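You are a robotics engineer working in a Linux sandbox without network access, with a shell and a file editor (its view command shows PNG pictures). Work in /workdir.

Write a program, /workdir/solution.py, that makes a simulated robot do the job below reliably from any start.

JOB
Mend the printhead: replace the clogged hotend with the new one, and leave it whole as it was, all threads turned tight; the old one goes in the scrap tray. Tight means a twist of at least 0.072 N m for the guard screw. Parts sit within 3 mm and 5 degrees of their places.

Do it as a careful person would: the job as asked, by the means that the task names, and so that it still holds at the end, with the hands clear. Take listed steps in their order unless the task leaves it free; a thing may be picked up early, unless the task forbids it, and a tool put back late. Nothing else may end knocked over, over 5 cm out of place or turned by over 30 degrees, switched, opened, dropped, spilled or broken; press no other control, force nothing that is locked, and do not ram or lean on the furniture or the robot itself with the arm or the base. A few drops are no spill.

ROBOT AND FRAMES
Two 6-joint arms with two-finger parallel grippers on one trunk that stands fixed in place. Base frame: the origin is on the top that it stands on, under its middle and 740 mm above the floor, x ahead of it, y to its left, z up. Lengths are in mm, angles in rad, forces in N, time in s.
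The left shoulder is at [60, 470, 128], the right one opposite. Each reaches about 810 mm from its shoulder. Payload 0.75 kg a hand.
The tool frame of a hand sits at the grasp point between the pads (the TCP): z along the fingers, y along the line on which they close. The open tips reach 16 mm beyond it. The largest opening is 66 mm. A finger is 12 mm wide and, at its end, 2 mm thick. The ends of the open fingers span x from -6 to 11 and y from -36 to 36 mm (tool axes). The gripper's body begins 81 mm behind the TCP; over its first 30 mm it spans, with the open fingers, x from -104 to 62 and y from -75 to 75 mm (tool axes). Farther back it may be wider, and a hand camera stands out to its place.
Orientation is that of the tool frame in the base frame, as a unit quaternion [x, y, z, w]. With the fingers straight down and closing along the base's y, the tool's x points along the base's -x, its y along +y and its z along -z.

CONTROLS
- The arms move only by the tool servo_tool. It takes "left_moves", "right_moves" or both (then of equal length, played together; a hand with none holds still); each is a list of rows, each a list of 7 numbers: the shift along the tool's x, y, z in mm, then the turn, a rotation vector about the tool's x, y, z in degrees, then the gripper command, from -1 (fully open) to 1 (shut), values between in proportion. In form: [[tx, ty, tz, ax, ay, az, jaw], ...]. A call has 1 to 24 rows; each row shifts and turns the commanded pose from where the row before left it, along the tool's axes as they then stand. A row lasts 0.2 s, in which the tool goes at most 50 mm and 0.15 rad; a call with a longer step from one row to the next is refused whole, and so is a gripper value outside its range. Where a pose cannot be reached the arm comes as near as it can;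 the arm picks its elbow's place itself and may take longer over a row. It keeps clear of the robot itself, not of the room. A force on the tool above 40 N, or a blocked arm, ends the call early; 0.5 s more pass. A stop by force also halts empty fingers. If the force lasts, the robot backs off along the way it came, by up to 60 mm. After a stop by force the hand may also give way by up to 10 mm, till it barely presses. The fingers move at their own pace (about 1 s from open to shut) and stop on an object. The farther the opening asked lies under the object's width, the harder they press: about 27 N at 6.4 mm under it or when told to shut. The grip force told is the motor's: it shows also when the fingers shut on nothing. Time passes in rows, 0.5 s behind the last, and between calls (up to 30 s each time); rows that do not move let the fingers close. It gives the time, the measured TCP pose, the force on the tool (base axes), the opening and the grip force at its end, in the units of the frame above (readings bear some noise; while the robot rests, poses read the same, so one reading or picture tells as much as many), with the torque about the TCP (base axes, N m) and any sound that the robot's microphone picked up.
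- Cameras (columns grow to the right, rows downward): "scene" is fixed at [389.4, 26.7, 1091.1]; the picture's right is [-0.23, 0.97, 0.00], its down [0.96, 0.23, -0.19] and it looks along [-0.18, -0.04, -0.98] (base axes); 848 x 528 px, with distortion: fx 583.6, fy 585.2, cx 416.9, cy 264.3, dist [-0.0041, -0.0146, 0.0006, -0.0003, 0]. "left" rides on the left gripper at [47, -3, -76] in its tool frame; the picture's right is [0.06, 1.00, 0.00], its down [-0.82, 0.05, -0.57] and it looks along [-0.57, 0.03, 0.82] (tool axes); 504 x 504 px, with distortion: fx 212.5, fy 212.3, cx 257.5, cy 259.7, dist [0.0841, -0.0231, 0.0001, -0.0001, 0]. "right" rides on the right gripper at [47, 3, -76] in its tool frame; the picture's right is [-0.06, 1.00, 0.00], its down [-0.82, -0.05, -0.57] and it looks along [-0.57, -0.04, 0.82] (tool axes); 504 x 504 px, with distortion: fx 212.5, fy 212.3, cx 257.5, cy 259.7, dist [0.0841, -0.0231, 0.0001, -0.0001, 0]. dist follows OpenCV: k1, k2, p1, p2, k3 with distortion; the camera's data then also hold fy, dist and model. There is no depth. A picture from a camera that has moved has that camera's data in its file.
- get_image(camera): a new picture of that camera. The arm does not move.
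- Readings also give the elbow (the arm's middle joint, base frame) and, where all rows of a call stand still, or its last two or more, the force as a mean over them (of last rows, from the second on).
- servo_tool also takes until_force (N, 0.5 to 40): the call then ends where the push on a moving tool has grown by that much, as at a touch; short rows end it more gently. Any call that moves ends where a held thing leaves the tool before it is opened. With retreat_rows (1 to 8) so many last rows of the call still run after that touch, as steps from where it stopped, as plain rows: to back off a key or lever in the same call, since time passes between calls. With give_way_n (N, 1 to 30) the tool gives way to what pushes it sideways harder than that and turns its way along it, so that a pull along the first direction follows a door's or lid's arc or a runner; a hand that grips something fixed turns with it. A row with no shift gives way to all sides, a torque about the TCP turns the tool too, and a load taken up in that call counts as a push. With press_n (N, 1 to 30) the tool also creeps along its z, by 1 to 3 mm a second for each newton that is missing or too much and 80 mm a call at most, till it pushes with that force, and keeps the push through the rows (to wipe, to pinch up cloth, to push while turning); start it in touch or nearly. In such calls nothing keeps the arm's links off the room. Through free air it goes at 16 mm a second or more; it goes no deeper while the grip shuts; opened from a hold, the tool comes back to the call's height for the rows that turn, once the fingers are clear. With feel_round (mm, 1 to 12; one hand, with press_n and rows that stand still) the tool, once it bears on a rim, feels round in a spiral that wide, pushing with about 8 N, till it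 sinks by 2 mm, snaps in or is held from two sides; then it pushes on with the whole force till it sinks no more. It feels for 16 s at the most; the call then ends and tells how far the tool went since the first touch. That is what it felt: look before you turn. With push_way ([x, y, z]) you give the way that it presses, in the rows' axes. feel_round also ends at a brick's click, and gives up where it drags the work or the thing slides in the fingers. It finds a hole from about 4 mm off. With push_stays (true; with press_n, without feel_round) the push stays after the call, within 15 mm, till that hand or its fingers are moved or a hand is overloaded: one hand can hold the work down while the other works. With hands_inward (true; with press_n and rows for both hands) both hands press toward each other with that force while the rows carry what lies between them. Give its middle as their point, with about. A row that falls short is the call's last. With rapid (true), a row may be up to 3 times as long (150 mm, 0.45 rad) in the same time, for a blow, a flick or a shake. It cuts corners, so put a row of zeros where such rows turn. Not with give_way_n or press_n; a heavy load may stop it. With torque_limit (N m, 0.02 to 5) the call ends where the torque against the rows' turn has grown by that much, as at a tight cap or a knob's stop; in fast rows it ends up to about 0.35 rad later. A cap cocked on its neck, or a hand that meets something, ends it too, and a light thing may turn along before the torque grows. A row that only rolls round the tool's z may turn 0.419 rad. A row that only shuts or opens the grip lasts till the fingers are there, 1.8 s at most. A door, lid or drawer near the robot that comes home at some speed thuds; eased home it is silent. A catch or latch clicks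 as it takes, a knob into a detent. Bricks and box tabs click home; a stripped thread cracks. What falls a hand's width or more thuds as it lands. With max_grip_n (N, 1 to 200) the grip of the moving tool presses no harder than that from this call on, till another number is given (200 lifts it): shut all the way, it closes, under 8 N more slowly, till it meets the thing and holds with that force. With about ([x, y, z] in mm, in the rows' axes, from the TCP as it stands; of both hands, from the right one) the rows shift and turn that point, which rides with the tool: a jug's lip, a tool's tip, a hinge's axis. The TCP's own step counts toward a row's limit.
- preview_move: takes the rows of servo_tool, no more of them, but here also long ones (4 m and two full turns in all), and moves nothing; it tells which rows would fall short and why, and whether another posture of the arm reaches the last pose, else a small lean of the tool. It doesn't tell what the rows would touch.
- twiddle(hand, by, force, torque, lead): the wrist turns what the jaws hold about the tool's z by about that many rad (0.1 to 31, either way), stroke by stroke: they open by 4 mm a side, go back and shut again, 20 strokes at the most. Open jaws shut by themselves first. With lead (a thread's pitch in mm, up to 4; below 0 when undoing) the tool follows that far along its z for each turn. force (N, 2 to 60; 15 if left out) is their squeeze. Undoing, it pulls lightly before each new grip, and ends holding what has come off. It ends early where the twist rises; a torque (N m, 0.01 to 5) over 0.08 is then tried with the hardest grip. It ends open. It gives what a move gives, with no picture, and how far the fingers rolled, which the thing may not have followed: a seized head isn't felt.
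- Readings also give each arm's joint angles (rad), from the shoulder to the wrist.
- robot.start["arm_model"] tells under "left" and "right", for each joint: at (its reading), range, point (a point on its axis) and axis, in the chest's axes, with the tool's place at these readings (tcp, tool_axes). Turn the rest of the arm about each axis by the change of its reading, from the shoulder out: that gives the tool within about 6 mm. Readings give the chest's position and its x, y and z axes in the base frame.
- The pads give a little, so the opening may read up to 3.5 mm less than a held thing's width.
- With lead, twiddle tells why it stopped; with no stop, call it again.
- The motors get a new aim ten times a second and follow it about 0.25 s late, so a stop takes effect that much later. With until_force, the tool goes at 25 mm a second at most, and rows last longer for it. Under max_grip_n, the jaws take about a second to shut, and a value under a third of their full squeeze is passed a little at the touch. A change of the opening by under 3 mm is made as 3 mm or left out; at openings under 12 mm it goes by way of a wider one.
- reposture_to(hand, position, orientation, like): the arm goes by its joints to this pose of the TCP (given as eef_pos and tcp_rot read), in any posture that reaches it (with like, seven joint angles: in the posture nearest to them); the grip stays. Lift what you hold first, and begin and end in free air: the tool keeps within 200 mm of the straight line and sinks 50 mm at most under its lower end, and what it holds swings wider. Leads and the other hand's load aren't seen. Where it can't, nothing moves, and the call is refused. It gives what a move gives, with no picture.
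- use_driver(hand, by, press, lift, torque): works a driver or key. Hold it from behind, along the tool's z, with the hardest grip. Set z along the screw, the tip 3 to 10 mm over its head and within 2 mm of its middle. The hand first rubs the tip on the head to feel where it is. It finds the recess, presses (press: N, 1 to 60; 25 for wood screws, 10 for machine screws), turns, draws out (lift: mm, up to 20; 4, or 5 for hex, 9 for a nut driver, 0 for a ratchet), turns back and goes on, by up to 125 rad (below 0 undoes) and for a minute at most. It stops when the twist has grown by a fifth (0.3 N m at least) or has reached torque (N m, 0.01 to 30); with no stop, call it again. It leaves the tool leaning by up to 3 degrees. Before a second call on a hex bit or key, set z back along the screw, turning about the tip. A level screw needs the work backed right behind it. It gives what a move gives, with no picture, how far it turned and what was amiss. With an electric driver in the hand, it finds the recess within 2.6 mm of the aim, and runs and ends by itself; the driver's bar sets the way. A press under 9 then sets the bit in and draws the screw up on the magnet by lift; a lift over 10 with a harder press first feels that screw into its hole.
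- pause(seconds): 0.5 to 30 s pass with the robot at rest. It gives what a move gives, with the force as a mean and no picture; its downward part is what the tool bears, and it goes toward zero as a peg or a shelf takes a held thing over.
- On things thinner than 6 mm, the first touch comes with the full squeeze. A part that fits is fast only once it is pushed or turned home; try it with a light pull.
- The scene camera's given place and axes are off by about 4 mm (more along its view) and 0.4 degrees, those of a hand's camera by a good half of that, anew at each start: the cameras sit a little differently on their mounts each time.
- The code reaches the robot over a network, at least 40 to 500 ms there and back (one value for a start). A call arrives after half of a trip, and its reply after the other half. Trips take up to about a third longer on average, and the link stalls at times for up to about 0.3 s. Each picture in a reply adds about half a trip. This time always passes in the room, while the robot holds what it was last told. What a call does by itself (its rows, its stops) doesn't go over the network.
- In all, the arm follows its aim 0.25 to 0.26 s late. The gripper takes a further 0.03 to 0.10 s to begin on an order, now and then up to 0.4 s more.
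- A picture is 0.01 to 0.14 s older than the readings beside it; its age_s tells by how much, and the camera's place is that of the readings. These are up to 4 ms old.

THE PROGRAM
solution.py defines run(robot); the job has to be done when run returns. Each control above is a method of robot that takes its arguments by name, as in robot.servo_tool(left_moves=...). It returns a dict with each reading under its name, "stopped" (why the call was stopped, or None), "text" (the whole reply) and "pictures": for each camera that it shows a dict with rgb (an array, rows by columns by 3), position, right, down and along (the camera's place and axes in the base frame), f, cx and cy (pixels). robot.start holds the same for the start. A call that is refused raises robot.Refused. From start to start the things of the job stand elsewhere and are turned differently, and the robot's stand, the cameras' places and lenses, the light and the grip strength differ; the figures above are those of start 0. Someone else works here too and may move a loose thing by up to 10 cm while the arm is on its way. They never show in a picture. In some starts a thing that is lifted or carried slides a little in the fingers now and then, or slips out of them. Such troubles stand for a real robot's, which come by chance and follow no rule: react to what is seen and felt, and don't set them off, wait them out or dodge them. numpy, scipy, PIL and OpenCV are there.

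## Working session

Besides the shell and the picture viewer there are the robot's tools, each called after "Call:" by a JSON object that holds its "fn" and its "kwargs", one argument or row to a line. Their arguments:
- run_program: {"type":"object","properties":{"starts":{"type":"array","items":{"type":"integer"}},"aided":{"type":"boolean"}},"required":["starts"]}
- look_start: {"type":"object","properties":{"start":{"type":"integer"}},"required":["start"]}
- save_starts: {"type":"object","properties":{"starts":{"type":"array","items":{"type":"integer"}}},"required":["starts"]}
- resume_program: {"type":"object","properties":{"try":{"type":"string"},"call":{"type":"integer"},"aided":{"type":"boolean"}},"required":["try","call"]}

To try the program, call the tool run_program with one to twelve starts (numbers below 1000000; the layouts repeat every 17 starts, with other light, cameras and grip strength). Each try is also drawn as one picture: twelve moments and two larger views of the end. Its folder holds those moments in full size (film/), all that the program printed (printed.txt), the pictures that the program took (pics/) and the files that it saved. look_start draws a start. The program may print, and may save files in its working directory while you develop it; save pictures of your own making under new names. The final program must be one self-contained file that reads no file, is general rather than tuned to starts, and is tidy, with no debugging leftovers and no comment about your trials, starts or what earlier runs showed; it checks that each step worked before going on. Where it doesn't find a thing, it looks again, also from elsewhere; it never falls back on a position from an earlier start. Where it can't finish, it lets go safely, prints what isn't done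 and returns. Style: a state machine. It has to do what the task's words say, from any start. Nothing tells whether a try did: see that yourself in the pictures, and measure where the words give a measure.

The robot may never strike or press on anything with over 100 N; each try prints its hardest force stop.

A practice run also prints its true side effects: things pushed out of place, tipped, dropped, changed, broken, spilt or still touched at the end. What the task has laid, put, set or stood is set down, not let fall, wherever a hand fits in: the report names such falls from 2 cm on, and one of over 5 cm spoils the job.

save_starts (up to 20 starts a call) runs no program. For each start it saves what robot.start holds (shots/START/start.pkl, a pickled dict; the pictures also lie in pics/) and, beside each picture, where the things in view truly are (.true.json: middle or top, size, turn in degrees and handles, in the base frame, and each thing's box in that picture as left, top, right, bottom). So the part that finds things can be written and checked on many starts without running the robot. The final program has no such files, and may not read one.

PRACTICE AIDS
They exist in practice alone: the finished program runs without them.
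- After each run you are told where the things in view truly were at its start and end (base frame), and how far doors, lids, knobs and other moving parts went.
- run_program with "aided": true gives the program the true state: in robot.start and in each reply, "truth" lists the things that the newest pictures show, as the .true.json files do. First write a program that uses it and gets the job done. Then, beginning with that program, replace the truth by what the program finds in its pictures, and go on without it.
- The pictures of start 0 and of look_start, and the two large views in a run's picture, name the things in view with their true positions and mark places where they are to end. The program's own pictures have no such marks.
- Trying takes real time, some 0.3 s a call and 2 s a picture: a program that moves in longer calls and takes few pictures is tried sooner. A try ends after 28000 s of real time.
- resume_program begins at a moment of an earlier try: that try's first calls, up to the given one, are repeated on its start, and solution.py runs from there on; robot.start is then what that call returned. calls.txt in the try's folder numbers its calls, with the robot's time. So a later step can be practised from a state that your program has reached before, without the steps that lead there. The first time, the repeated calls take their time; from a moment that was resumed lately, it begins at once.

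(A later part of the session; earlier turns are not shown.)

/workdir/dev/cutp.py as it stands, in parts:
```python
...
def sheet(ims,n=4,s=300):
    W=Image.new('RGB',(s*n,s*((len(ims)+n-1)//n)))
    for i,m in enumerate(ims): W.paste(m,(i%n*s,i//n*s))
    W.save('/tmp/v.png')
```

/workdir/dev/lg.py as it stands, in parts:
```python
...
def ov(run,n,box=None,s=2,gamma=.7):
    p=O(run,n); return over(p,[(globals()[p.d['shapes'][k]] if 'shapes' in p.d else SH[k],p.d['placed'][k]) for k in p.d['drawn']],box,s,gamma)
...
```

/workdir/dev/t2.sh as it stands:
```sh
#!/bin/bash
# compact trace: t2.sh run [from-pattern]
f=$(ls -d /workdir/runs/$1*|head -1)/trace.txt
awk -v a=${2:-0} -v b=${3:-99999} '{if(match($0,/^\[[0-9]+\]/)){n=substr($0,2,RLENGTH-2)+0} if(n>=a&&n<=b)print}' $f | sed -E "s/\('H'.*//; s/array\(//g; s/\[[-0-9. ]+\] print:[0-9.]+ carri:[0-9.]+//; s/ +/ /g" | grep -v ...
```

Call:
{"fn": "run_program", "kwargs": {
  "starts": [45,46,47,48,49,50,51,52,53,54],
  "aided": true
}}

```text
start 45: the program ran to its end; ended at 905 s after 663 calls; force stops 0; side effects: none; picture: runs/088_start45/film.png
truly, at the start (base frame, mm): new hotend middle [158.0, -55.0, 11.0], turned 68.0 degrees; neck clamp middle [131.0, 70.0, 35.0], turned -90.0 degrees; fan duct middle [112.0, 70.0, 29.0], turned -90.0 degrees; small fan middle [109.0, 70.0, 49.0], turned -90.0 degrees; fan guard middle [112.0, 70.0, 53.0], turned -90.0 degrees; guard screw middle [131.0, 100.0, 54.0], turned -90.0 degrees; guard screw middle [131.0, 40.0, 54.0], turned -90.0 degrees; clogged hotend middle [106.0, 70.0, 23.0], turned -90.0 degrees; scrap tray top [81.0, -241.0, 4.0], turned -46.0 degrees; cross screwdriver middle [248.0, -239.0, 101.0], turned -101.0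 degrees; leaflet middle [439.0, 102.0, 133.0], turned -83.0 degrees; electric cross screwdriver middle [233.0, -321.0, 159.0], turned -101.0 degrees; way bar (green end pushed in: it drives in; red: o middle [238.0, -322.0, 108.0], slid to -5.0 (shut -5.0, open 5.0); tool block middle [240.0, -280.0, 35.0], turned -101.0 degrees; printhead carriage middle [138.0, 70.0, 30.0], turned -90.0 degrees; electric cross screwdriver shaft middle [232.0, -321.0, 55.0], turned to -0.0 degrees (shut 0.0, open 360.0)
truly, at the end (base frame, mm): new hotend middle [106.0, 69.0, 23.0], turned -90.0 degrees; neck clamp middle [131.0, 69.0, 35.0], turned -90.0 degrees; fan duct middle [111.0, 70.0, 29.0], turned -90.0 degrees; small fan middle [109.0, 70.0, 49.0], turned -90.0 degrees; fan guard middle [112.0, 70.0, 53.0], turned -90.0 degrees; guard screw middle [131.0, 100.0, 54.0], turned 43.0 degrees; guard screw middle [131.0, 40.0, 54.0], turned 52.0 degrees; clogged hotend middle [81.0, -241.0, 15.0], turned -48.0 degrees; scrap tray top [81.0, -240.0, 4.0], turned -46.0 degrees; electric cross screwdriver middle [229.0, -323.0, 159.0], turned -112.0 degrees; cross screwdriver middle [248.0, -239.0, 101.0], turned -101.0 degrees; way bar (green end pushed in: it drives in; red: o middle [235.0, -324.0, 109.0], slid to -5.0 (shut -5.0, open 5.0); electric cross screwdriver shaft middle [232.0, -321.0, 55.0], turned to 6417.8 degrees (shut 0.0, open 360.0); tool block middle [240.0, -280.0, 35.0], turned -101.0 degrees; scrap tray middle [81.0, -240.0, 13.0], turned -46.0 degrees; screw block middle [-2.0, 240.0, 7.0], turned -90.0 degrees
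truly, parts that move: way bar (green end pushed in: it drives in; red: o slides from -5 (shut) to 5 (open) mm: -5 at the start, -5 to 5 on the way, -5 at the end; electric cross screwdriver shaft turns from 0 (shut) to 360 (open) degrees: -0 at the start, -0 to 10932.3 on the way, 6417.8 at the end
Done: the new hotend is in, the guard screws are tight, and the clogged hotend lies in the scrap tray.
t 905.2 calls 663

start 46: the program ran to its end; ended at 1101 s after 803 calls; force stops 0; side effects: none; picture: runs/088_start46/film.png
truly, at the start (base frame, mm): new hotend middle [287.0, -5.0, 11.0], turned 114.0 degrees; neck clamp middle [181.0, 120.0, 35.0], turned -90.0 degrees; fan duct middle [162.0, 120.0, 29.0], turned -90.0 degrees; small fan middle [159.0, 120.0, 49.0], turned -90.0 degrees; fan guard middle [162.0, 120.0, 53.0], turned -90.0 degrees; guard screw middle [181.0, 150.0, 54.0], turned -90.0 degrees; guard screw middle [181.0, 90.0, 54.0], turned -90.0 degrees; clogged hotend middle [156.0, 120.0, 23.0], turned -90.0 degrees; scrap tray top [68.0, -225.0, 4.0], turned -90.0 degrees; cross screwdriver middle [263.0, -101.0, 101.0], turned -97.0 degrees; electric cross screwdriver middle [254.0, -184.0, 159.0], turned -97.0 degrees; way bar (green end pushed in: it drives in; red: o middle [258.0, -184.0, 108.0], slid to -5.0 (shut -5.0, open 5.0); leaflet middle [463.0, 72.0, 133.0], turned -92.0 degrees; tool block middle [258.0, -142.0, 35.0], turned -97.0 degrees; electric cross screwdriver shaft middle [253.0, -184.0, 55.0], turned to -0.0 degrees (shut 0.0, open 360.0); printhead carriage middle [188.0, 120.0, 30.0], turned -90.0 degrees
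truly, at the end (base frame, mm): new hotend middle [156.0, 121.0, 23.0], turned -93.0 degrees; neck clamp middle [181.0, 120.0, 35.0], turned -90.0 degrees; fan duct middle [162.0, 119.0, 29.0], turned -89.0 degrees; small fan middle [159.0, 119.0, 49.0], turned -90.0 degrees; fan guard middle [163.0, 119.0, 53.0], turned -90.0 degrees; guard screw middle [181.0, 150.0, 54.0], turned -60.0 degrees; guard screw middle [181.0, 90.0, 54.0], turned 73.0 degrees; clogged hotend middle [67.0, -226.0, 15.0], turned 1.0 degrees; scrap tray top [68.0, -225.0, 4.0], turned -90.0 degrees; electric cross screwdriver middle [255.0, -182.0, 159.0], turned -96.0 degrees; way bar (green end pushed in: it drives in; red: o middle [260.0, -184.0, 108.0], slid to -5.0 (shut -5.0, open 5.0); cross screwdriver middle [263.0, -101.0, 101.0], turned -96.0 degrees; electric cross screwdriver shaft middle [255.0, -184.0, 55.0], turned to 5466.4 degrees (shut 0.0, open 360.0); scrap tray middle [68.0, -225.0, 13.0], turned -90.0 degrees; screw block middle [48.0, 290.0, 7.0], turned -90.0 degrees; tool block middle [259.0, -142.0, 35.0], turned -96.0 degrees
truly, parts that move: way bar (green end pushed in: it drives in; red: o slides from -5 (shut) to 5 (open) mm: -5 at the start, -5 to 5 on the way, -5 at the end; electric cross screwdriver shaft turns from 0 (shut) to 360 (open) degrees: -0 at the start, -0 to 9860.3 on the way, 5466.4 at the end
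Done: the new hotend is in, the guard screws are tight, and the clogged hotend lies in the scrap tray.
t 1100.7 calls 803

start 47: the program ran to its end; ended at 703 s after 427 calls; force stops 0; side effects: none; picture: runs/088_start47/film.png
truly, at the start (base frame, mm): new hotend middle [212.0, -53.0, 11.0], turned 108.0 degrees; neck clamp middle [181.0, 70.0, 35.0], turned -90.0 degrees; fan duct middle [162.0, 70.0, 29.0], turned -90.0 degrees; small fan middle [159.0, 70.0, 49.0], turned -90.0 degrees; fan guard middle [162.0, 70.0, 53.0], turned -90.0 degrees; guard screw middle [181.0, 100.0, 54.0], turned -90.0 degrees; guard screw middle [181.0, 40.0, 54.0], turned -90.0 degrees; clogged hotend middle [156.0, 70.0, 23.0], turned -90.0 degrees; scrap tray top [68.0, -275.0, 4.0], turned -90.0 degrees; cross screwdriver middle [180.0, -200.0, 101.0], turned -89.0 degrees; electric cross screwdriver middle [182.0, -283.0, 159.0], turned -89.0 degrees; leaflet middle [423.0, 67.0, 133.0], turned -98.0 degrees; way bar (green end pushed in: it drives in; red: o middle [187.0, -283.0, 108.0], slid to -5.0 (shut -5.0, open 5.0); printhead carriage middle [188.0, 70.0, 30.0], turned -90.0 degrees; tool block middle [181.0, -241.0, 35.0], turned -89.0 degrees; electric cross screwdriver shaft middle [181.0, -284.0, 55.0], turned to -0.0 degrees (shut 0.0, open 360.0)
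truly, at the end (base frame, mm): new hotend middle [212.0, -53.0, 11.0], turned 108.0 degrees; neck clamp middle [44.0, 151.0, 5.0], turned -44.0 degrees; fan duct middle [179.0, 144.0, 22.0], turned -88.0 degrees; small fan middle [176.0, 241.0, 5.0], turned 94.0 degrees; fan guard middle [124.0, 209.0, 3.0], turned -90.0 degrees; guard screw middle [142.0, 240.0, 7.0], turned -67.0 degrees; guard screw middle [143.0, 179.0, 7.0], turned -96.0 degrees; clogged hotend middle [157.0, 70.0, 23.0], turned -90.0 degrees; scrap tray top [68.0, -275.0, 4.0], turned -90.0 degrees; electric cross screwdriver middle [179.0, -287.0, 159.0], turned -88.0 degrees; cross screwdriver middle [180.0, -200.0, 101.0], turned -89.0 degrees; way bar (green end pushed in: it drives in; red: o middle [185.0, -285.0, 109.0], slid to -5.0 (shut -5.0, open 5.0); tool block middle [181.0, -241.0, 35.0], turned -89.0 degrees; scrap tray middle [68.0, -275.0, 13.0], turned -90.0 degrees; screw block middle [48.0, 240.0, 7.0], turned -90.0 degrees; printhead carriage middle [188.0, 70.0, 30.0], turned -90.0 degrees
truly, parts that move: way bar (green end pushed in: it drives in; red: o slides from -5 (shut) to 5 (open) mm: -5 at the start, -5 to -5 on the way, -5 at the end; electric cross screwdriver shaft turns from 0 (shut) to 360 (open) degrees: -0 at the start, -0 to 10096.5 on the way, 10096.5 at the end
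Trouble: the fan duct has slipped from the fingers
Trouble: stopped in row 8 (left hand): the held thing left the tool; the commanded pose is now the measured one
Trouble: the left hand cannot get at the clogged hotend
Trouble: the left hand cannot get at the clogged hotend
Trouble: the left hand cannot get at the clogged hotend
Trouble: the left hand cannot get at the clogged hotend
Trouble: the left hand cannot get at the clogged hotend
Trouble: the left hand cannot get at the clogged hotend
Trouble: the left hand cannot get at the clogged hotend
Trouble: the left hand cannot get at the clogged hotend
Not done: old_out, scrap, new_in, clamp_on, duct_on, fan_on, guard_on, tighten, finish
t 702.7 calls 427

start 48: the program ran to its end; ended at 1464 s after 799 calls; force stops 0; side effects: none; picture: runs/088_start48/film.png
truly, at the start (base frame, mm): new hotend middle [202.0, -132.0, 11.0], turned 109.0 degrees; neck clamp middle [181.0, 70.0, 35.0], turned -90.0 degrees; fan duct middle [162.0, 70.0, 29.0], turned -90.0 degrees; small fan middle [159.0, 70.0, 49.0], turned -90.0 degrees; fan guard middle [162.0, 70.0, 53.0], turned -90.0 degrees; guard screw middle [181.0, 100.0, 54.0], turned -90.0 degrees; guard screw middle [181.0, 40.0, 54.0], turned -90.0 degrees; clogged hotend middle [156.0, 70.0, 23.0], turned -90.0 degrees; scrap tray top [68.0, -275.0, 4.0], turned -90.0 degrees; cross screwdriver middle [247.0, -241.0, 101.0], turned -109.0 degrees; electric cross screwdriver middle [221.0, -320.0, 159.0], turned -109.0 degrees; leaflet middle [455.0, 44.0, 133.0], turned -84.0 degrees; way bar (green end pushed in: it drives in; red: o middle [225.0, -321.0, 108.0], slid to -5.0 (shut -5.0, open 5.0); printhead carriage middle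 [188.0, 70.0, 30.0], turned -90.0 degrees; tool block middle [233.0, -280.0, 35.0], turned -109.0 degrees; electric cross screwdriver shaft middle [220.0, -320.0, 55.0], turned to -0.0 degrees (shut 0.0, open 360.0)
truly, at the end (base frame, mm): new hotend middle [156.0, 70.0, 23.0], turned -90.0 degrees; neck clamp middle [181.0, 70.0, 35.0], turned -90.0 degrees; fan duct middle [162.0, 70.0, 29.0], turned -90.0 degrees; small fan middle [158.0, 70.0, 49.0], turned -90.0 degrees; fan guard middle [161.0, 69.0, 53.0], turned -90.0 degrees; guard screw middle [181.0, 100.0, 54.0], turned -93.0 degrees; guard screw middle [181.0, 40.0, 54.0], turned 122.0 degrees; clogged hotend middle [66.0, -260.0, 15.0], turned 30.0 degrees; scrap tray top [68.0, -274.0, 4.0], turned -90.0 degrees; electric cross screwdriver middle [219.0, -317.0, 159.0], turned -108.0 degrees; cross screwdriver middle [247.0, -241.0, 101.0], turned -109.0 degrees; way bar (green end pushed in: it drives in; red: o middle [224.0, -320.0, 109.0], slid to -5.0 (shut -5.0, open 5.0); electric cross screwdriver shaft middle [220.0, -320.0, 55.0], turned to 11792.2 degrees (shut 0.0, open 360.0); tool block middle [234.0, -280.0, 35.0], turned -109.0 degrees; scrap tray middle [68.0, -274.0, 13.0], turned -90.0 degrees; screw block middle [48.0, 240.0, 7.0], turned -90.0 degrees
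truly, parts that move: way bar (green end pushed in: it drives in; red: o slides from -5 (shut) to 5 (open) mm: -5 at the start, -5 to 5 on the way, -5 at the end; electric cross screwdriver shaft turns from 0 (shut) to 360 (open) degrees: -0 at the start, -0 to 16365.8 on the way, 11792.2 at the end
Done: the new hotend is in, the guard screws are tight, and the clogged hotend lies in the scrap tray.
t 1463.8 calls 799

start 49: the program ran to its end; ended at 829 s after 458 calls; force stops 0; side effects: none; picture: runs/088_start49/film.png
truly, at the start (base frame, mm): new hotend middle [99.0, -88.0, 11.0], turned -178.0 degrees; neck clamp middle [181.0, 70.0, 35.0], turned -90.0 degrees; fan duct middle [162.0, 70.0, 29.0], turned -90.0 degrees; small fan middle [159.0, 70.0, 49.0], turned -90.0 degrees; fan guard middle [162.0, 70.0, 53.0], turned -90.0 degrees; guard screw middle [181.0, 100.0, 54.0], turned -90.0 degrees; guard screw middle [181.0, 40.0, 54.0], turned -90.0 degrees; clogged hotend middle [156.0, 70.0, 23.0], turned -90.0 degrees; electric cross screwdriver middle [291.0, -197.0, 159.0], turned -85.0 degrees; way bar (green end pushed in: it drives in; red: o middle [296.0, -197.0, 108.0], slid to -5.0 (shut -5.0, open 5.0); cross screwdriver middle [283.0, -114.0, 101.0], turned -85.0 degrees; electric cross screwdriver shaft middle [290.0, -198.0, 55.0], turned to -0.0 degrees (shut 0.0, open 360.0); tool block middle [286.0, -155.0, 35.0], turned -85.0 degrees; printhead carriage middle [188.0, 70.0, 30.0], turned -90.0 degrees; leaflet middle [477.0, -17.0, 133.0], turned -84.0 degrees; scrap tray middle [68.0, -275.0, 13.0], turned -90.0 degrees
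truly, at the end (base frame, mm): new hotend middle [183.0, -94.0, 11.0], turned -174.0 degrees; neck clamp middle [44.0, 152.0, 5.0], turned -45.0 degrees; fan duct middle [200.0, 197.0, 19.0], turned -90.0 degrees; small fan middle [197.0, 197.0, 39.0], turned -90.0 degrees; fan guard middle [123.0, 211.0, 3.0], turned -90.0 degrees; guard screw middle [142.0, 240.0, 7.0], turned 77.0 degrees; guard screw middle [141.0, 180.0, 7.0], turned -169.0 degrees; clogged hotend middle [67.0, -262.0, 15.0], turned 120.0 degrees; scrap tray top [66.0, -271.0, 4.0], turned -90.0 degrees; electric cross screwdriver middle [288.0, -200.0, 159.0], turned -99.0 degrees; way bar (green end pushed in: it drives in; red: o middle [294.0, -200.0, 109.0], slid to -5.0 (shut -5.0, open 5.0); cross screwdriver middle [283.0, -114.0, 101.0], turned -85.0 degrees; electric cross screwdriver shaft middle [290.0, -198.0, 55.0], turned to 15490.0 degrees (shut 0.0, open 360.0); scrap tray middle [66.0, -271.0, 13.0], turned -90.0 degrees; screw block middle [48.0, 240.0, 7.0], turned -90.0 degrees; tool block middle [287.0, -155.0, 35.0], turned -85.0 degrees
truly, parts that move: way bar (green end pushed in: it drives in; red: o slides from -5 (shut) to 5 (open) mm: -5 at the start, -5 to -5 on the way, -5 at the end; electric cross screwdriver shaft turns from 0 (shut) to 360 (open) degrees: -0 at the start, -0 to 15490 on the way, 15490 at the end
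Trouble: the new hotend is not where it was
Trouble: the new hotend is not where it was
Trouble: the new hotend is not where it was
Trouble: the new hotend is not where it was
Trouble: the new hotend is not where it was
Trouble: the new hotend is not where it was
Trouble: the new hotend is not where it was
Trouble: the new hotend is not where it was
Not done: new_in, clamp_on, duct_on, fan_on, guard_on, tighten, finish
t 828.4 calls 458

start 50: the program ran to its end; ended at 1335 s after 785 calls; force stops 0; side effects: none; picture: runs/088_start50/film.png
truly, at the start (base frame, mm): new hotend middle [235.0, 4.0, 11.0], turned 115.0 degrees; fan duct middle [112.0, 120.0, 29.0], turned -90.0 degrees; small fan middle [109.0, 120.0, 49.0], turned -90.0 degrees; fan guard middle [112.0, 120.0, 53.0], turned -90.0 degrees; guard screw middle [131.0, 150.0, 54.0], turned -90.0 degrees; guard screw middle [131.0, 90.0, 54.0], turned -90.0 degrees; clogged hotend middle [106.0, 120.0, 23.0], turned -90.0 degrees; scrap tray top [18.0, -225.0, 4.0], turned -90.0 degrees; electric cross screwdriver middle [200.0, -248.0, 159.0], turned -64.0 degrees; printhead carriage middle [138.0, 120.0, 30.0], turned -90.0 degrees; tool block middle [181.0, -211.0, 35.0], turned -64.0 degrees; cross screwdriver middle [163.0, -174.0, 101.0], turned -64.0 degrees; leaflet middle [394.0, -11.0, 133.0], turned -91.0 degrees; screw block middle [-2.0, 290.0, 7.0], turned -90.0 degrees
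truly, at the end (base frame, mm): new hotend middle [106.0, 121.0, 23.0], turned -91.0 degrees; fan duct middle [112.0, 120.0, 29.0], turned -90.0 degrees; small fan middle [109.0, 119.0, 49.0], turned -90.0 degrees; fan guard middle [112.0, 119.0, 53.0], turned -90.0 degrees; guard screw middle [131.0, 150.0, 54.0], turned 171.0 degrees; guard screw middle [131.0, 90.0, 54.0], turned 8.0 degrees; clogged hotend middle [22.0, -223.0, 15.0], turned -30.0 degrees; scrap tray top [18.0, -225.0, 4.0], turned -90.0 degrees; electric cross screwdriver middle [197.0, -250.0, 159.0], turned -77.0 degrees; cross screwdriver middle [163.0, -174.0, 101.0], turned -64.0 degrees; way bar (green end pushed in: it drives in; red: o middle [203.0, -249.0, 109.0], slid to -5.0 (shut -5.0, open 5.0); tool block middle [181.0, -211.0, 35.0], turned -64.0 degrees; printhead carriage middle [138.0, 120.0, 30.0], turned -90.0 degrees; scrap tray middle [18.0, -225.0, 13.0], turned -90.0 degrees; screw block middle [-2.0, 290.0, 7.0], turned -90.0 degrees; leaflet middle [394.0, -11.0, 133.0], turned -91.0 degrees
truly, parts that move: way bar (green end pushed in: it drives in; red: o slides from -5 (shut) to 5 (open) mm: -5 at the start, -5 to 5 on the way, -5 at the end; electric cross screwdriver shaft turns from 0 (shut) to 360 (open) degrees: -0 at the start, -0 to 13135.1 on the way, 8664.7 at the end
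Trouble: the new hotend does not find its seat
Done: the new hotend is in, the guard screws are tight, and the clogged hotend lies in the scrap tray.
t 1334.9 calls 785

start 51: the program ran to its end; ended at 1270 s after 744 calls; force stops 0; side effects: none; picture: runs/088_start51/film.png
truly, at the start (base frame, mm): new hotend middle [114.0, -13.0, 11.0], turned 167.0 degrees; fan duct middle [138.0, -170.0, 29.0], turned 90.0 degrees; small fan middle [141.0, -170.0, 49.0], turned 90.0 degrees; fan guard middle [138.0, -170.0, 53.0], turned 90.0 degrees; guard screw middle [119.0, -200.0, 54.0], turned 90.0 degrees; guard screw middle [119.0, -140.0, 54.0], turned 90.0 degrees; clogged hotend middle [144.0, -170.0, 23.0], turned 90.0 degrees; scrap tray top [232.0, 175.0, 4.0], turned 90.0 degrees; scrap tray middle [232.0, 175.0, 13.0], turned 90.0 degrees; cross screwdriver middle [48.0, 147.0, 101.0], turned 66.0 degrees; electric cross screwdriver middle [81.0, 223.0, 159.0], turned 66.0 degrees; printhead carriage middle [112.0, -170.0, 30.0], turned 90.0 degrees; screw block middle [252.0, -340.0, 7.0], turned 90.0 degrees; tool block middle [64.0, 184.0, 35.0], turned 66.0 degrees
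truly, at the end (base frame, mm): new hotend middle [144.0, -169.0, 23.0], turned 91.0 degrees; fan duct middle [139.0, -169.0, 29.0], turned 90.0 degrees; small fan middle [142.0, -169.0, 49.0], turned 90.0 degrees; fan guard middle [139.0, -169.0, 53.0], turned 90.0 degrees; guard screw middle [119.0, -200.0, 54.0], turned -90.0 degrees; guard screw middle [119.0, -140.0, 54.0], turned -126.0 degrees; clogged hotend middle [232.0, 175.0, 15.0], turned -180.0 degrees; scrap tray top [233.0, 174.0, 4.0], turned 90.0 degrees; electric cross screwdriver middle [79.0, 223.0, 159.0], turned 66.0 degrees; way bar (green end pushed in: it drives in; red: o middle [75.0, 226.0, 109.0], slid to -5.0 (shut -5.0, open 5.0); cross screwdriver middle [48.0, 148.0, 101.0], turned 67.0 degrees; electric cross screwdriver shaft middle [80.0, 225.0, 55.0], turned to 7991.5 degrees (shut 0.0, open 360.0); tool block middle [63.0, 186.0, 35.0], turned 67.0 degrees; printhead carriage middle [112.0, -170.0, 30.0], turned 90.0 degrees; scrap tray middle [233.0, 174.0, 13.0], turned 90.0 degrees; screw block middle [252.0, -340.0, 7.0], turned 90.0 degrees
truly, parts that move: way bar (green end pushed in: it drives in; red: o slides from -5 (shut) to 5 (open) mm: -5 at the start, -5 to 5 on the way, -5 at the end; electric cross screwdriver shaft turns from 0 (shut) to 360 (open) degrees: -0 at the start, -0 to 12482.5 on the way, 7991.5 at the end
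Trouble: the new hotend is not where it was
Done: the new hotend is in, the guard screws are tight, and the clogged hotend lies in the scrap tray.
t 1270.2 calls 744

start 52: the program ran to its end; ended at 1235 s after 846 calls; force stops 0; side effects: none; picture: runs/088_start52/film.png
truly, at the start (base frame, mm): new hotend middle [149.0, -201.0, 11.0], turned -4.0 degrees; neck clamp middle [131.0, 120.0, 35.0], turned -90.0 degrees; fan duct middle [112.0, 120.0, 29.0], turned -90.0 degrees; small fan middle [109.0, 120.0, 49.0], turned -90.0 degrees; fan guard middle [112.0, 120.0, 53.0], turned -90.0 degrees; guard screw middle [131.0, 150.0, 54.0], turned -90.0 degrees; guard screw middle [131.0, 90.0, 54.0], turned -90.0 degrees; clogged hotend middle [106.0, 120.0, 23.0], turned -90.0 degrees; scrap tray top [18.0, -225.0, 4.0], turned -90.0 degrees; cross screwdriver middle [296.0, -169.0, 101.0], turned -103.0 degrees; electric cross screwdriver middle [277.0, -250.0, 159.0], turned -103.0 degrees; way bar (green end pushed in: it drives in; red: o middle [282.0, -252.0, 108.0], slid to -5.0 (shut -5.0, open 5.0); tool block middle [286.0, -209.0, 35.0], turned -103.0 degrees; electric cross screwdriver shaft middle [277.0, -251.0, 55.0], turned to -0.0 degrees (shut 0.0, open 360.0); leaflet middle [435.0, 142.0, 133.0], turned -81.0 degrees; printhead carriage middle [138.0, 120.0, 30.0], turned -90.0 degrees
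truly, at the end (base frame, mm): new hotend middle [106.0, 119.0, 23.0], turned -90.0 degrees; neck clamp middle [131.0, 119.0, 35.0], turned -90.0 degrees; fan duct middle [112.0, 119.0, 29.0], turned -90.0 degrees; small fan middle [109.0, 119.0, 49.0], turned -90.0 degrees; fan guard middle [112.0, 119.0, 53.0], turned -90.0 degrees; guard screw middle [131.0, 150.0, 54.0], turned -11.0 degrees; guard screw middle [131.0, 90.0, 54.0], turned -73.0 degrees; clogged hotend middle [17.0, -224.0, 15.0], turned -29.0 degrees; scrap tray top [18.0, -224.0, 4.0], turned -90.0 degrees; electric cross screwdriver middle [274.0, -248.0, 159.0], turned -103.0 degrees; way bar (green end pushed in: it drives in; red: o middle [280.0, -250.0, 109.0], slid to -5.0 (shut -5.0, open 5.0); cross screwdriver middle [296.0, -169.0, 101.0], turned -103.0 degrees; electric cross screwdriver shaft middle [276.0, -250.0, 55.0], turned to 5388.5 degrees (shut 0.0, open 360.0); tool block middle [286.0, -209.0, 35.0], turned -103.0 degrees; printhead carriage middle [138.0, 120.0, 30.0], turned -90.0 degrees; scrap tray middle [18.0, -224.0, 13.0], turned -90.0 degrees
truly, parts that move: way bar (green end pushed in: it drives in; red: o slides from -5 (shut) to 5 (open) mm: -5 at the start, -5 to 5 on the way, -5 at the end; electric cross screwdriver shaft turns from 0 (shut) to 360 (open) degrees: -0 at the start, -0 to 10091.6 on the way, 5388.5 at the end
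Trouble: stopped in row 4 (left hand): the held thing left the tool; the commanded pose is now the measured one
Trouble: the new hotend does not find its seat
Done: the new hotend is in, the guard screws are tight, and the clogged hotend lies in the scrap tray.
t 1235.0 calls 845

start 53: the program ran to its end; ended at 1112 s after 749 calls; force stops 0; side effects: none; picture: runs/088_start53/film.png
truly, at the start (base frame, mm): new hotend middle [41.0, -123.0, 11.0], turned -133.0 degrees; fan duct middle [162.0, 70.0, 29.0], turned -90.0 degrees; small fan middle [159.0, 70.0, 49.0], turned -90.0 degrees; fan guard middle [162.0, 70.0, 53.0], turned -90.0 degrees; clogged hotend middle [156.0, 70.0, 23.0], turned -90.0 degrees; scrap tray top [68.0, -275.0, 4.0], turned -90.0 degrees; electric cross screwdriver middle [247.0, -191.0, 159.0], turned -111.0 degrees; cross screwdriver middle [276.0, -113.0, 101.0], turned -111.0 degrees; way bar (green end pushed in: it drives in; red: o middle [252.0, -193.0, 108.0], slid to -5.0 (shut -5.0, open 5.0); tool block middle [261.0, -151.0, 35.0], turned -111.0 degrees; leaflet middle [482.0, 96.0, 133.0], turned -84.0 degrees; printhead carriage middle [188.0, 70.0, 30.0], turned -90.0 degrees; scrap tray middle [68.0, -275.0, 13.0], turned -90.0 degrees; screw block middle [48.0, 240.0, 7.0], turned -90.0 degrees
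truly, at the end (base frame, mm): new hotend middle [156.0, 70.0, 23.0], turned -88.0 degrees; neck clamp middle [181.0, 70.0, 35.0], turned -90.0 degrees; fan duct middle [162.0, 70.0, 29.0], turned -89.0 degrees; small fan middle [159.0, 70.0, 49.0], turned -89.0 degrees; fan guard middle [136.0, 208.0, 7.0], turned -89.0 degrees; guard screw middle [139.0, 202.0, 5.0], turned -152.0 degrees; guard screw middle [157.0, 179.0, 11.0], turned 36.0 degrees; clogged hotend middle [71.0, -261.0, 15.0], turned 30.0 degrees; scrap tray top [68.0, -275.0, 4.0], turned -90.0 degrees; electric cross screwdriver middle [244.0, -189.0, 159.0], turned -114.0 degrees; cross screwdriver middle [276.0, -113.0, 101.0], turned -111.0 degrees; scrap tray middle [68.0, -275.0, 13.0], turned -90.0 degrees; screw block middle [48.0, 240.0, 7.0], turned -90.0 degrees; tool block middle [261.0, -151.0, 35.0], turned -111.0 degrees; printhead carriage middle [188.0, 70.0, 30.0], turned -90.0 degrees
truly, parts that move: way bar (green end pushed in: it drives in; red: o slides from -5 (shut) to 5 (open) mm: -5 at the start, -5 to -5 on the way, -5 at the end; electric cross screwdriver shaft turns from 0 (shut) to 360 (open) degrees: -0 at the start, -0 to 13119.3 on the way, 13119.3 at the end
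Trouble: stopped in row 16 (left hand): the held thing left the tool; the commanded pose is now the measured one
Trouble: a screw does not hang in the guard
Trouble: a screw does not hang in the guard
Trouble: a screw does not hang in the guard
Trouble: a screw does not hang in the guard
Trouble: a screw does not hang in the guard
Trouble: a screw does not hang in the guard
Trouble: a screw does not hang in the guard
Trouble: a screw does not hang in the guard
Not done: guard_on, tighten, finish
t 1111.6 calls 749

start 54: the program ran to its end; ended at 1069 s after 802 calls; force stops 0; side effects: none; picture: runs/088_start54/film.png
truly, at the start (base frame, mm): new hotend middle [200.0, 10.0, 11.0], turned 134.0 degrees; fan duct middle [88.0, -120.0, 29.0], turned 90.0 degrees; small fan middle [91.0, -120.0, 49.0], turned 90.0 degrees; fan guard middle [88.0, -120.0, 53.0], turned 90.0 degrees; guard screw middle [69.0, -150.0, 54.0], turned 90.0 degrees; guard screw middle [69.0, -90.0, 54.0], turned 90.0 degrees; clogged hotend middle [94.0, -120.0, 23.0], turned 90.0 degrees; scrap tray top [182.0, 225.0, 4.0], turned 90.0 degrees; screw block middle [202.0, -290.0, 7.0], turned 90.0 degrees; scrap tray middle [182.0, 225.0, 13.0], turned 90.0 degrees
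truly, at the end (base frame, mm): new hotend middle [94.0, -120.0, 23.0], turned 90.0 degrees; fan duct middle [88.0, -120.0, 29.0], turned 91.0 degrees; small fan middle [92.0, -120.0, 49.0], turned 91.0 degrees; fan guard middle [88.0, -120.0, 53.0], turned 91.0 degrees; guard screw middle [69.0, -150.0, 54.0], turned -164.0 degrees; guard screw middle [69.0, -90.0, 54.0], turned -170.0 degrees; clogged hotend middle [179.0, 224.0, 15.0], turned 0.0 degrees; scrap tray top [182.0, 225.0, 4.0], turned 90.0 degrees; electric cross screwdriver middle [-22.0, 271.0, 159.0], turned 72.0 degrees; cross screwdriver middle [-26.0, 189.0, 101.0], turned 87.0 degrees; way bar (green end pushed in: it drives in; red: o middle [-27.0, 273.0, 108.0], slid to -5.0 (shut -5.0, open 5.0); tool block middle [-23.0, 230.0, 35.0], turned 87.0 degrees; scrap tray middle [182.0, 225.0, 13.0], turned 90.0 degrees; screw block middle [202.0, -290.0, 7.0], turned 90.0 degrees; printhead carriage middle [62.0, -120.0, 30.0], turned 90.0 degrees
truly, parts that move: way bar (green end pushed in: it drives in; red: o slides from -5 (shut) to 5 (open) mm: -5 at the start, -5 to 5 on the way, -5 at the end; electric cross screwdriver shaft turns from 0 (shut) to 360 (open) degrees: -0 at the start, -0 to 9958.7 on the way, 5438.9 at the end
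Trouble: the new hotend is not where it was
Done: the new hotend is in, the guard screws are tight, and the clogged hotend lies in the scrap tray.
t 1068.8 calls 802
```

```bash
cd /workdir; dev/t2.sh 088_start49 0 9999 170 | awk '/=== new_in/{f=1} f' | head -40; grep -n "spot new" runs/088_start49/trace.txt | cut -c1-200 | head -20
```

```text
=== new_in call 340 t=583
[340] t=583 > install new hotend
[340] t=583 > fetch left new hotend 
[343] obs r hoten:0.66 est[ 97.1 -84.7 8.8] true[ 99. -88. 11.] y-175.7/-178.0 t0.0/0 
[343] spot new hotend ([ 101., -117.]), -86, [0., 0., 1.])) est[ 98.3 -84.6 11. ] true[ 99. -88. 11.] y-175.8/-178.0 t0.0/0
[343] obs r hoten:0.66 est[ 96.9 -84.8 9.1] true[ 99. -88. 11.] y-175.8/-178.0 t0.0/0 
[343] t=587 > take left new hotend 0
[347] obs l - hoten:0.00 est[ 97.1 -84.7 8.8] true[183. -94. 11.] y-175.7/-174.0 t0.0/2 
[347] spot new hotend False 
[347] ## Trouble: the new hotend is not where it was
=== recover call 347 t=598
[351] t=604 > look_round
[358] spot electric driver ([ 287., -196.]), -5, [0., 0., 1.])) est[ 287. -195.9 5.9] true[ 291. -197. 6.] y-94.7/None t0.9/[-0.01, -0.02, 1.0]
[358] spot fan guard ([147., 213.]), 0, [0., 0., 1.])) est[120.6 213.1 3.4] true[123. 211. 3.] y-90.1/-90.0 t0.2/0
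[358] spot fan duct ([224., 198.]), -1, [0., 0., 1.])) est[198.3 198. 19.5] true[200. 197. 19.] y-90.6/-90.0 t0.1/0
[358] spot neck clamp ([ 47., 159.]), 45, [-0., 0., 1.])) est[ 41.7 154.1 5.2] true[ 44. 152. 5.] y-44.8/-45.0 t0.0/0
[358] spot new hotend ([ 186., -124.]), -81, [0., 0., 1.])) est[180.6 -92.7 11. ] true[183. -94. 11.] y-170.7/-174.0 t0.0/2
[358] spot clogged hotend ([ 39., -276.]), -150, [-0., 0., 1.])) est[ 67.1 -260.4 15.1] true[ 67. -262. 15.] y120.0/120.0 t0.0/0
=== new_in call 358 t=613
[358] t=613 > install new hotend
[358] t=613 > fetch left new hotend 
[361] obs r - hoten:0.47 est[183.9 -90.3 9.8] true[183. -94. 11.] y-163.0/-174.0 t0.1/2 
[361] spot new hotend ([ 187., -124.]), -80, [0., 0., 1.])) est[181. -92.8 11. ] true[183. -94. 11.] y-169.9/-174.0 t0.0/2
[361] obs r - hoten:0.44 est[181. -92.8 11. ] true[183. -94. 11.] y-169.9/-174.0 t0.0/2 
[361] ## Trouble: the new hotend is not where it was
=== recover call 361 t=627
[365] t=634 > look_round
[372] spot electric driver ([ 287., -196.]), -5, [0., 0., 1.])) est[ 287. -195.9 5.9] true[ 291. -197. 6.] y-94.7/None t0.9/[-0.01, -0.02, 1.0]
[372] spot fan guard ([147., 213.]), 0, [0., 0., 1.])) est[120.6 213.1 3.4] true[123. 211. 3.] y-90.1/-90.0 t0.2/0
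[372] spot fan duct ([224., 198.]), -1, [0., 0., 1.])) est[198.3 198. 19.5] true[200. 197. 19.] y-90.6/-90.0 t0.1/0
[372] spot neck clamp ([ 47., 159.]), 45, [-0., 0., 1.])) est[ 41.7 154.1 5.2] true[ 44. 152. 5.] y-44.8/-45.0 t0.0/0
[372] spot new hotend ([ 187., -125.]), -80, [0., 0., 1.])) est[181.2 -93.2 11. ] true[183. -94. 11.] y-170.4/-174.0 t0.0/2
[372] spot clogged hotend ([ 39., -276.]), -150, [-0., 0., 1.])) est[ 67.1 -260.4 15.1] true[ 67. -262. 15.] y120.0/120.0 t0.0/0
=== new_in call 372 t=642
[372] t=642 > install new hotend
[372] t=642 > fetch left new hotend 
[375] obs r - hoten:0.41 est[181.2 -93.2 11. ] true[183. -94. 11.] y-170.4/-174.0 t0.0/2 
[375] spot new hotend ([ 179., -123.]), -91, [0., 0., 1.])) est[179.9 -91.1 11. ] true[183. -94. 11.] y178.6/-174.0 t0.0/2
[375] obs r - hoten:0.42 est[179.9 -91.1 11. ] true[183. -94. 11.] y178.6/-174.0 t0.0/2 
[375] ## Trouble: the new hotend is not where it was
9:[12] spot new hotend (array([  99., -122.]), -86, array([0., 0., 1.]))  est[ 96.5 -90.6  11. ] true[ 99. -88.  11.] y-175.6/-178.0 t0.0/0
25:[48] spot new hotend (array([  99., -120.]), -88, array([0., 0., 1.]))  est[ 97.8 -87.9  11. ] true[ 99. -88.  11.] y-178.0/-178.0 t0.0/0
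153:[343] spot new hotend (array([ 101., -117.]), -86, array([0., 0., 1.]))  est[ 98.3 -84.6  11. ] true[ 99. -88.  11.] y-175.8/-178.0 t0.0/0
157:[347] spot new hotend False 
170:[358] spot new hotend (array([ 186., -124.]), -81, array([0., 0., 1.]))  est[180.6 -92.7  11. ] true[183. -94.  11.] y-170.7/-174.0 t0.0/2
177:[361] spot new hotend (array([ 187., -124.]), -80, array([0., 0., 1.]))  est[181.  -92.8  11. ] true[183. -94.  11.] y-169.9/-174.0 t0.0/2
191:[372] spot new hotend (array([ 187., -125.]), -80, array([0., 0., 1.]))  est[181.2 -93.2  11. ] true[183. -94.  11.] y-170.4/-174.0 t0.0/2
198:[375] spot new hotend (array([ 179., -123.]), -91, array([0., 0., 1.]))  est[179.9 -91.1  11. ] true[183. -94.  11.] y178.6/-174.0 t0.0/2
212:[386] spot new hotend (array([ 180., -125.]), -88, array([0., 0., 1.]))  est[178.8 -93.4  11. ] true[183. -94.  11.] y-177.9/-174.0 t0.0/2
219:[389] spot new hotend (array([ 184., -125.]), -83, array([0., 0., 1.]))  est[180.  -93.1  11. ] true[183. -94.  11.] y-173.5/-174.0 t0.0/2
233:[400] spot new hotend (array([ 180., -125.]), -88, array([0., 0., 1.]))  est[178.7 -93.4  11. ] true[183. -94.  11.] y-177.9/-174.0 t0.0/2
240:[403] spot new hotend (array([ 182., -125.]), -86, array([0., 0., 1.]))  est[179.9 -92.8  11. ] true[183. -94.  11.] y-176.3/-174.0 t0.0/2
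254:[414] spot new hotend (array([ 186., -125.]), -81, array([0., 0., 1.]))  est[181.1 -93.1  11. ] true[183. -94.  11.] y-170.6/-174.0 t0.0/2
261:[417] spot new hotend (array([ 180., -123.]), -90, array([0., 0., 1.]))  est[180.2 -91.4  11. ] true[183. -94.  11.] y179.8/-174.0 t0.0/2
275:[428] spot new hotend (array([ 186., -125.]), -81, array([0., 0., 1.]))  est[181.1 -93.1  11. ] true[183. -94.  11.] y-170.8/-174.0 t0.0/2
282:[431] spot new hotend (array([ 187., -124.]), -79, array([0., 0., 1.]))  est[181.4 -92.5  11. ] true[183. -94.  11.] y-169.4/-174.0 t0.0/2
296:[442] spot new hotend (array([ 185., -131.]), -82, array([0., 0., 1.]))  est[180.5 -98.8  11. ] true[183. -94.  11.] y-172.2/-174.0 t0.0/2
303:[445] spot new hotend (array([ 179., -124.]), -91, array([0., 0., 1.]))  est[179.9 -91.6  11. ] true[183. -94.  11.] y179.0/-174.0 t0.0/2
317:[456] spot new hotend (array([ 184., -129.]), -84, array([0., 0., 1.]))  est[180.2 -97.4  11. ] true[183. -94.  11.] y-173.9/-174.0 t0.0/2
```

```bash
cd /workdir && dev/t2.sh 088_start47 0 9999 170 | awk '/=== duct_off/{f=1} f' | head -60 | cut -c1-160; dev/t2.sh 088_start53 0 9999 170 | grep -B12 -A25 "held thing left" | cut -c1-170 | head -70
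```

```text
=== duct_off call 209 t=281
[209] t=281 > take left fan duct 0
[212] obs l hoten:1.00 clamp:0.03 duct:0.84 fan:1.00
[215] obs l hoten:0.11 clamp:0.03 duct:0.78 fan:1.00 est[160.6 72.8 29.5] true[162. 70. 29.] y-89.5/-90.0 t0.2/0 
[221] t=296 > draw_off fan duct
[230] obs l hoten:0.00 clamp:0.12 duct:0.94 fan:1.00 est[162.3 74.1 47.8] true[164. 71. 47.] y-89.7/-90.0 t0.6/1 
[233] obs l hoten:0.00 clamp:0.38 duct:0.92 fan:1.00 est[162.8 74.9 82. ] true[164. 72. 82.] y-89.3/-90.0 t0.3/0 
 -> draw_off True
[233] t=319 > park fan duct left
[233] t=319 > free_spot left fan duct 
[233] t=319 > lay left fan duct 
[234] ## Trouble: the fan duct has slipped from the fingers
=== recover call 234 t=323
[235] t=323 > note_fall left fan duct
[235] t=323 > lose_fan
[237] t=325 > look_round
[239] !! thud stopped in row 8 (left hand): the held thing left the tool; the commanded pose is now the measured one
[240] ## Trouble: stopped in row 8 (left hand): the held thing left the tool; the commanded pose is now the measured one
=== recover call 240 t=329
[241] t=330 > note_fall left small fan
[244] t=333 > look_round
[251] spot electric driver ([ 183., -280.]), 2, [0., 0., 1.])) 
[251] spot fan guard ([148., 213.]), 0, [0., 0., 1.])) est[122.2 212.7 3.4] true[124. 209. 3.] y-89.6/-90.0 t0.1/0
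[251] spot fan duct ([204., 151.]), 5, [0., 0., 1.])) est[178. 148.4 19. ] true[178. 143. 22.] y-84.8/-88.0 t0.0/11
[251] spot new hotend ([181., -64.]), -159, [0., 0., 1.])) est[210.4 -51.9 11. ] true[212. -53. 11.] y111.4/108.0 t0.0/0
[251] spot small fan ([199., 244.]), 4, [0., 0., 1.])) est[170.4 241.8 5. ] true[176. 241. 5.] y-85.9/94.0 t0.0/180
=== duct_off call 251 t=337
[251] t=337 > park fan duct left
=== clamp_off call 251 t=337
[251] t=337 > take left neck clamp 0
[254] obs l hoten:0.93 clamp:0.88
[257] obs l hoten:0.82 clamp:0.94 est[179.6 73.2 34.9] true[181. 70. 35.] y-89.4/-90.0 t0.0/0 
[260] t=370 > draw_off neck clamp
[267] obs l hoten:0.79 clamp:0.88 est[179.1 74. 61.9] true[180. 71. 62.] y-89.8/-90.0 t0.5/0 
[270] obs l hoten:0.79 clamp:0.92 est[180.4 73.3 72. ] true[182. 70. 72.] y-89.8/-90.0 t0.9/0 
 -> draw_off True
[270] t=381 > park neck clamp left
[270] t=381 > free_spot left neck clamp 
[270] t=381 > lay left neck clamp 
[273] obs l - clamp:0.98 est[ 41.1 153.6 48.5] true[ 43. 151. 48.] y-44.6/-45.0 t0.1/1 
[276] t=389 > let_go left neck clamp 
[281] obs l hoten:0.40 clamp:0.99 est[ 41.9 152.8 5.8] true[ 44. 151. 5.] y-43.9/-44.0 t0.0/0 
=== old_out call 281 t=394
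[288] t=400 > take left clogged hotend 1
[288] ## Trouble: the left hand cannot get at the clogged hotend
=== recover call 288 t=400
[292] t=404 > look_round
[299] spot electric driver ([ 183., -280.]), 2, [0., 0., 1.])) 
[299] spot fan guard ([148., 213.]), 0, [0., 0., 1.])) est[122.2 212.7 3.4] true[124. 209. 3.] y-89.6/-90.0 t0.1/0
[299] spot fan duct ([204., 151.]), 4, [0., 0., 1.])) est[178.2 149.3 19. ] true[179. 144. 22.] y-85.7/-88.0 t0.0/10
[299] spot neck clamp ([ 47., 158.]), 46, [-0., -0., 1.])) est[ 41.9 152.8 5.8] true[ 44. 151. 5.] y-43.9/-44.0 t0.0/0
[299] spot new hotend ([180., -53.]), -171, [0., 0., 1.])) est[212. -48.3 11. ] true[212. -53. 11.] y99.1/108.0 t0.0/0
[299] spot small fan ([202., 247.]), 4, [0., 0., 1.])) est[172.9 244.4 5. ] true[176. 241. 5.] y-85.5/94.0 t0.0/180
=== old_out call 299 t=408
[306] t=438 > take left clogged hotend 1
[306] ## Trouble: the left hand cannot get at the clogged hotend
=== recover call 306 t=438
[310] t=442 > look_round
[317] spot electric driver ([ 183., -280.]), 2, [0., 0., 1.])) 
[317] spot fan guard ([148., 213.]), 0, [0., 0., 1.])) est[122.2 212.7 3.4] true[124. 209. 3.] y-89.6/-90.0 t0.1/0
[218] t=340 > free_spot left fan duct 
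[218] t=340 > lay left fan duct 
[221] obs l hoten:0.87 clamp:1.00 duct:0.82 fan:1.00 est[200. 195.1 68.7] true[202. 193. 67.] y-89.4/-90.0 t2.8/1 
[223] t=349 > let_go left fan duct 
[228] obs l hoten:0.66 clamp:1.00 duct:0.98 fan:1.00 est[197.9 198.3 19.6] true[200. 196. 19.] y-90.4/-90.0 t0.2/0 
=== clamp_off call 228 t=354
[228] t=354 > take left neck clamp 0
[231] obs l hoten:0.89 clamp:0.94
[234] obs l hoten:0.81 clamp:0.94 est[179.3 72.4 34.9] true[181. 70. 35.] y-90.0/-90.0 t0.1/0 
[240] t=371 > draw_off neck clamp
[245] obs l hoten:0.78 clamp:0.95 est[178.9 73.2 39.7] true[180. 71. 40.] y-89.7/-90.0 t0.3/1 
[251] obs l hoten:0.75 clamp:0.74 est[178.9 73.9 41.6] true[180. 71. 39.] y-89.6/-90.0 t0.2/1 
[253] !! None stopped in row 16 (left hand): the held thing left the tool; the commanded pose is now the measured one
[254] ## Trouble: stopped in row 16 (left hand): the held thing left the tool; the commanded pose is now the measured one
=== recover call 254 t=407
[255] t=408 > note_fall left neck clamp
[259] t=413 > look_round
[266] spot electric driver ([ 246., -190.]), -27, [ 0., -0., 1.])) 
[266] spot fan guard ([147., 214.]), 0, [0., 0., 1.])) est[120.5 213.5 3.6] true[122. 211. 3.] y-90.2/-90.0 t0.2/0
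[266] spot fan duct ([224., 198.]), 0, [-0., 0., 1.])) est[197.9 198.3 19.6] true[200. 196. 19.] y-90.4/-90.0 t0.2/0
[266] spot neck clamp ([193., 101.]), 0, [0., 0., 1.])) est[186.1 101.1 5.2] true[180. 70. 35.] y-89.6/-90.0 t0.0/0
[266] spot new hotend ([ 64., -143.]), -42, [0., 0., 1.])) est[ 40.3 -121.4 11. ] true[ 41. -123. 11.] y-132.1/-133.0 t0.0/0
=== clamp_off call 266 t=420
[266] t=420 > take left neck clamp 0
[269] obs l hoten:0.82 clamp:0.94
[272] obs l hoten:0.78 clamp:0.94 est[179.2 72.3 34.9] true[180. 70. 35.] y-90.2/-90.0 t0.7/0 
[278] t=444 > draw_off neck clamp
[287] obs l hoten:0.81 clamp:0.87 est[179. 71.4 61.2] true[180. 69. 61.] y-90.3/-90.0 t0.8/0 
[290] obs l hoten:0.93 clamp:0.96 est[179. 72.4 68.5] true[180. 71. 69.] y-90.0/-90.0 t0.4/0 
 -> draw_off True
[290] t=465 > park neck clamp left
[290] t=465 > free_spot left neck clamp 
[290] t=465 > lay left neck clamp 
[293] obs l - clamp:0.98 est[ 39.9 151.9 51.3] true[ 41. 150. 52.] y-44.8/-45.0 t0.7/1 
[296] t=476 > let_go left neck clamp 
[301] obs l hoten:0.31 clamp:1.00 est[ 39.6 152.3 5.5] true[ 41. 150. 5.] y-44.7/-45.0 t0.1/0 
=== old_out call 301 t=481
[308] t=488 > take left clogged hotend 1
[311] obs l hoten:0.26
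```

```bash
cd /workdir && dev/t2.sh 088_start53 0 9999 190 | awk '/=== guard_on/{f=1} f' | head -32 | cut -c1-190; python3 -c "
import sys; sys.path.insert(0,'dev')
from lg import *
ims=[ov('088_start49',n,(130,100,380,300),2) for n in (343,361,375,389)]
sheet(ims,4,'/tmp/v.png')
"
```

```text
=== guard_on call 511 t=792
[511] t=792 > install fan guard
[511] t=792 > fetch left fan guard 
[511] t=792 > take left fan guard 0
[514] obs l hoten:0.88 clamp:0.67 duct:0.82 fan:1.00 guard:0.89 est[120.4 213.2 3.3] true[122. 211. 3.] y-89.9/-90.0 t0.4/0 
[517] obs l hoten:0.60 clamp:0.64 duct:0.78 fan:0.88 guard:0.89 est[120.4 212.9 2.9] true[122. 211. 3.] y-90.0/-90.0 t0.4/0 
[523] obs l hoten:0.84 clamp:0.60 duct:0.76 fan:1.00 guard:0.99 est[122.1 212.4 39.6] true[124. 210. 40.] y-90.0/-90.0 t0.3/0 
[526] obs l hoten:0.00 clamp:0.00 duct:0.92 fan:0.00 guard:0.91 est[158.8 72. 77.9] true[160. 69. 78.] y-89.9/-90.0 t0.8/0 
[526] t=812 > land_guard
[526] t=812 > aim_screws 
[530] obs l hoten:0.00 clamp:0.17 duct:0.64 fan:0.00 guard:0.94 est[133.3 73.2 69.3] true[135. 71. 70.] y-90.3/-90.0 t0.1/0 
[535] obs l hoten:0.00 clamp:0.00 duct:0.83 fan:0.00 guard:0.91 screw:0.75 screw:0.80 est[159.7 72.3 65.1] true[161. 70. 65.] y-90.7/-91.0 t0.3/0 
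 -> screw_misses [[-0.3, -0.9], [-0.6, -0.9]] h 11.5 -29 0 49 y-91 t0 | -27 0 65 y-91 t0 | -7 29 66 y-52 t0 | -8 -31 66 y35 t0
[541] obs l hoten:0.00 clamp:0.00 duct:1.00 fan:0.00 guard:0.93 screw:0.70 screw:0.80 est[161.2 72.6 63.1] true[163. 70. 63.] y-90.5/-91.0 t0.5/0 
 -> screw_misses [[1.4, -0.7], [0.9, -0.6]] h 9.6 -29 0 49 y-91 t0 | -25 0 63 y-91 t0 | -6 29 64 y-51 t0 | -6 -31 64 y35 t0
[546] obs l hoten:0.00 clamp:0.00 duct:1.00 fan:0.00 guard:0.91 screw:0.75 screw:0.80 est[160.2 72.8 63. ] true[162. 70. 63.] y-90.5/-90.0 t0.2/0 
 -> screw_misses [[0.4, -0.5], [-0.1, -0.3]] h 9.5 -29 0 49 y-91 t0 | -26 0 63 y-90 t0 | -7 29 64 y-51 t0 | -7 -31 63 y35 t0
[552] obs l hoten:0.00 clamp:0.00 duct:0.92 fan:0.00 guard:0.89 screw:0.75 screw:0.80 est[160. 72.1 62.5] true[162. 69. 63.] y-90.4/-90.0 t0.2/0 
 -> screw_misses [[0.2, -1.2], [-0.3, -1.1]] h 9.0 -29 0 49 y-91 t0 | -26 -1 63 y-90 t0 | -7 28 63 y-51 t0 | -7 -32 63 y35 t0
[558] obs l hoten:0.00 clamp:0.00 duct:0.75 fan:0.00 guard:0.72 screw:0.25 screw:0.90 est[159.6 72.4 57.7] true[161. 70. 58.] y-90.7/-91.0 t0.6/1 
 -> screw_misses [[8.6, 8.5], [-0.3, 0.1]] h 4.1 -29 0 49 y-89 t0 | -27 0 58 y-91 t1 | -3 26 57 y-140 t1 | -7 -30 58 y35 t0
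 -> screws_in_posts False
[559] t=855 > aim_screws 
[563] obs l hoten:0.00 clamp:0.05 duct:0.71 fan:0.00 guard:0.93 est[135.2 73. 73. ] true[137. 71. 73.] y-90.6/-90.0 t1.5/2 
[569] obs l hoten:0.00 clamp:0.38 duct:0.75 fan:0.00 guard:0.90 screw:0.20 screw:0.75 est[160.7 72.3 65.1] true[162. 70. 65.] y-89.8/-90.0 t0.3/0 
 -> screw_misses [[8.6, 8.5], [1.4, 1.2]] h 11.4 -29 0 49 y-89 t0 | -26 0 65 y-90 t0 | -2 26 66 y-139 t1 | -6 -29 65 y36 t0
[569] ## Trouble: a screw does not hang in the guard
=== recover call 569 t=867
[573] t=873 > look_round
[580] spot electric driver ([ 246., -190.]), -27, [ 0., -0., 1.])) 
[580] spot clogged hotend ([ 54., -231.]), 120, [-0., -0., 1.])) est[ 70. -259. 12.7] true[ 71. -261. 15.] y29.8/30.0 t0.1/0
=== guard_on call 580 t=880
```

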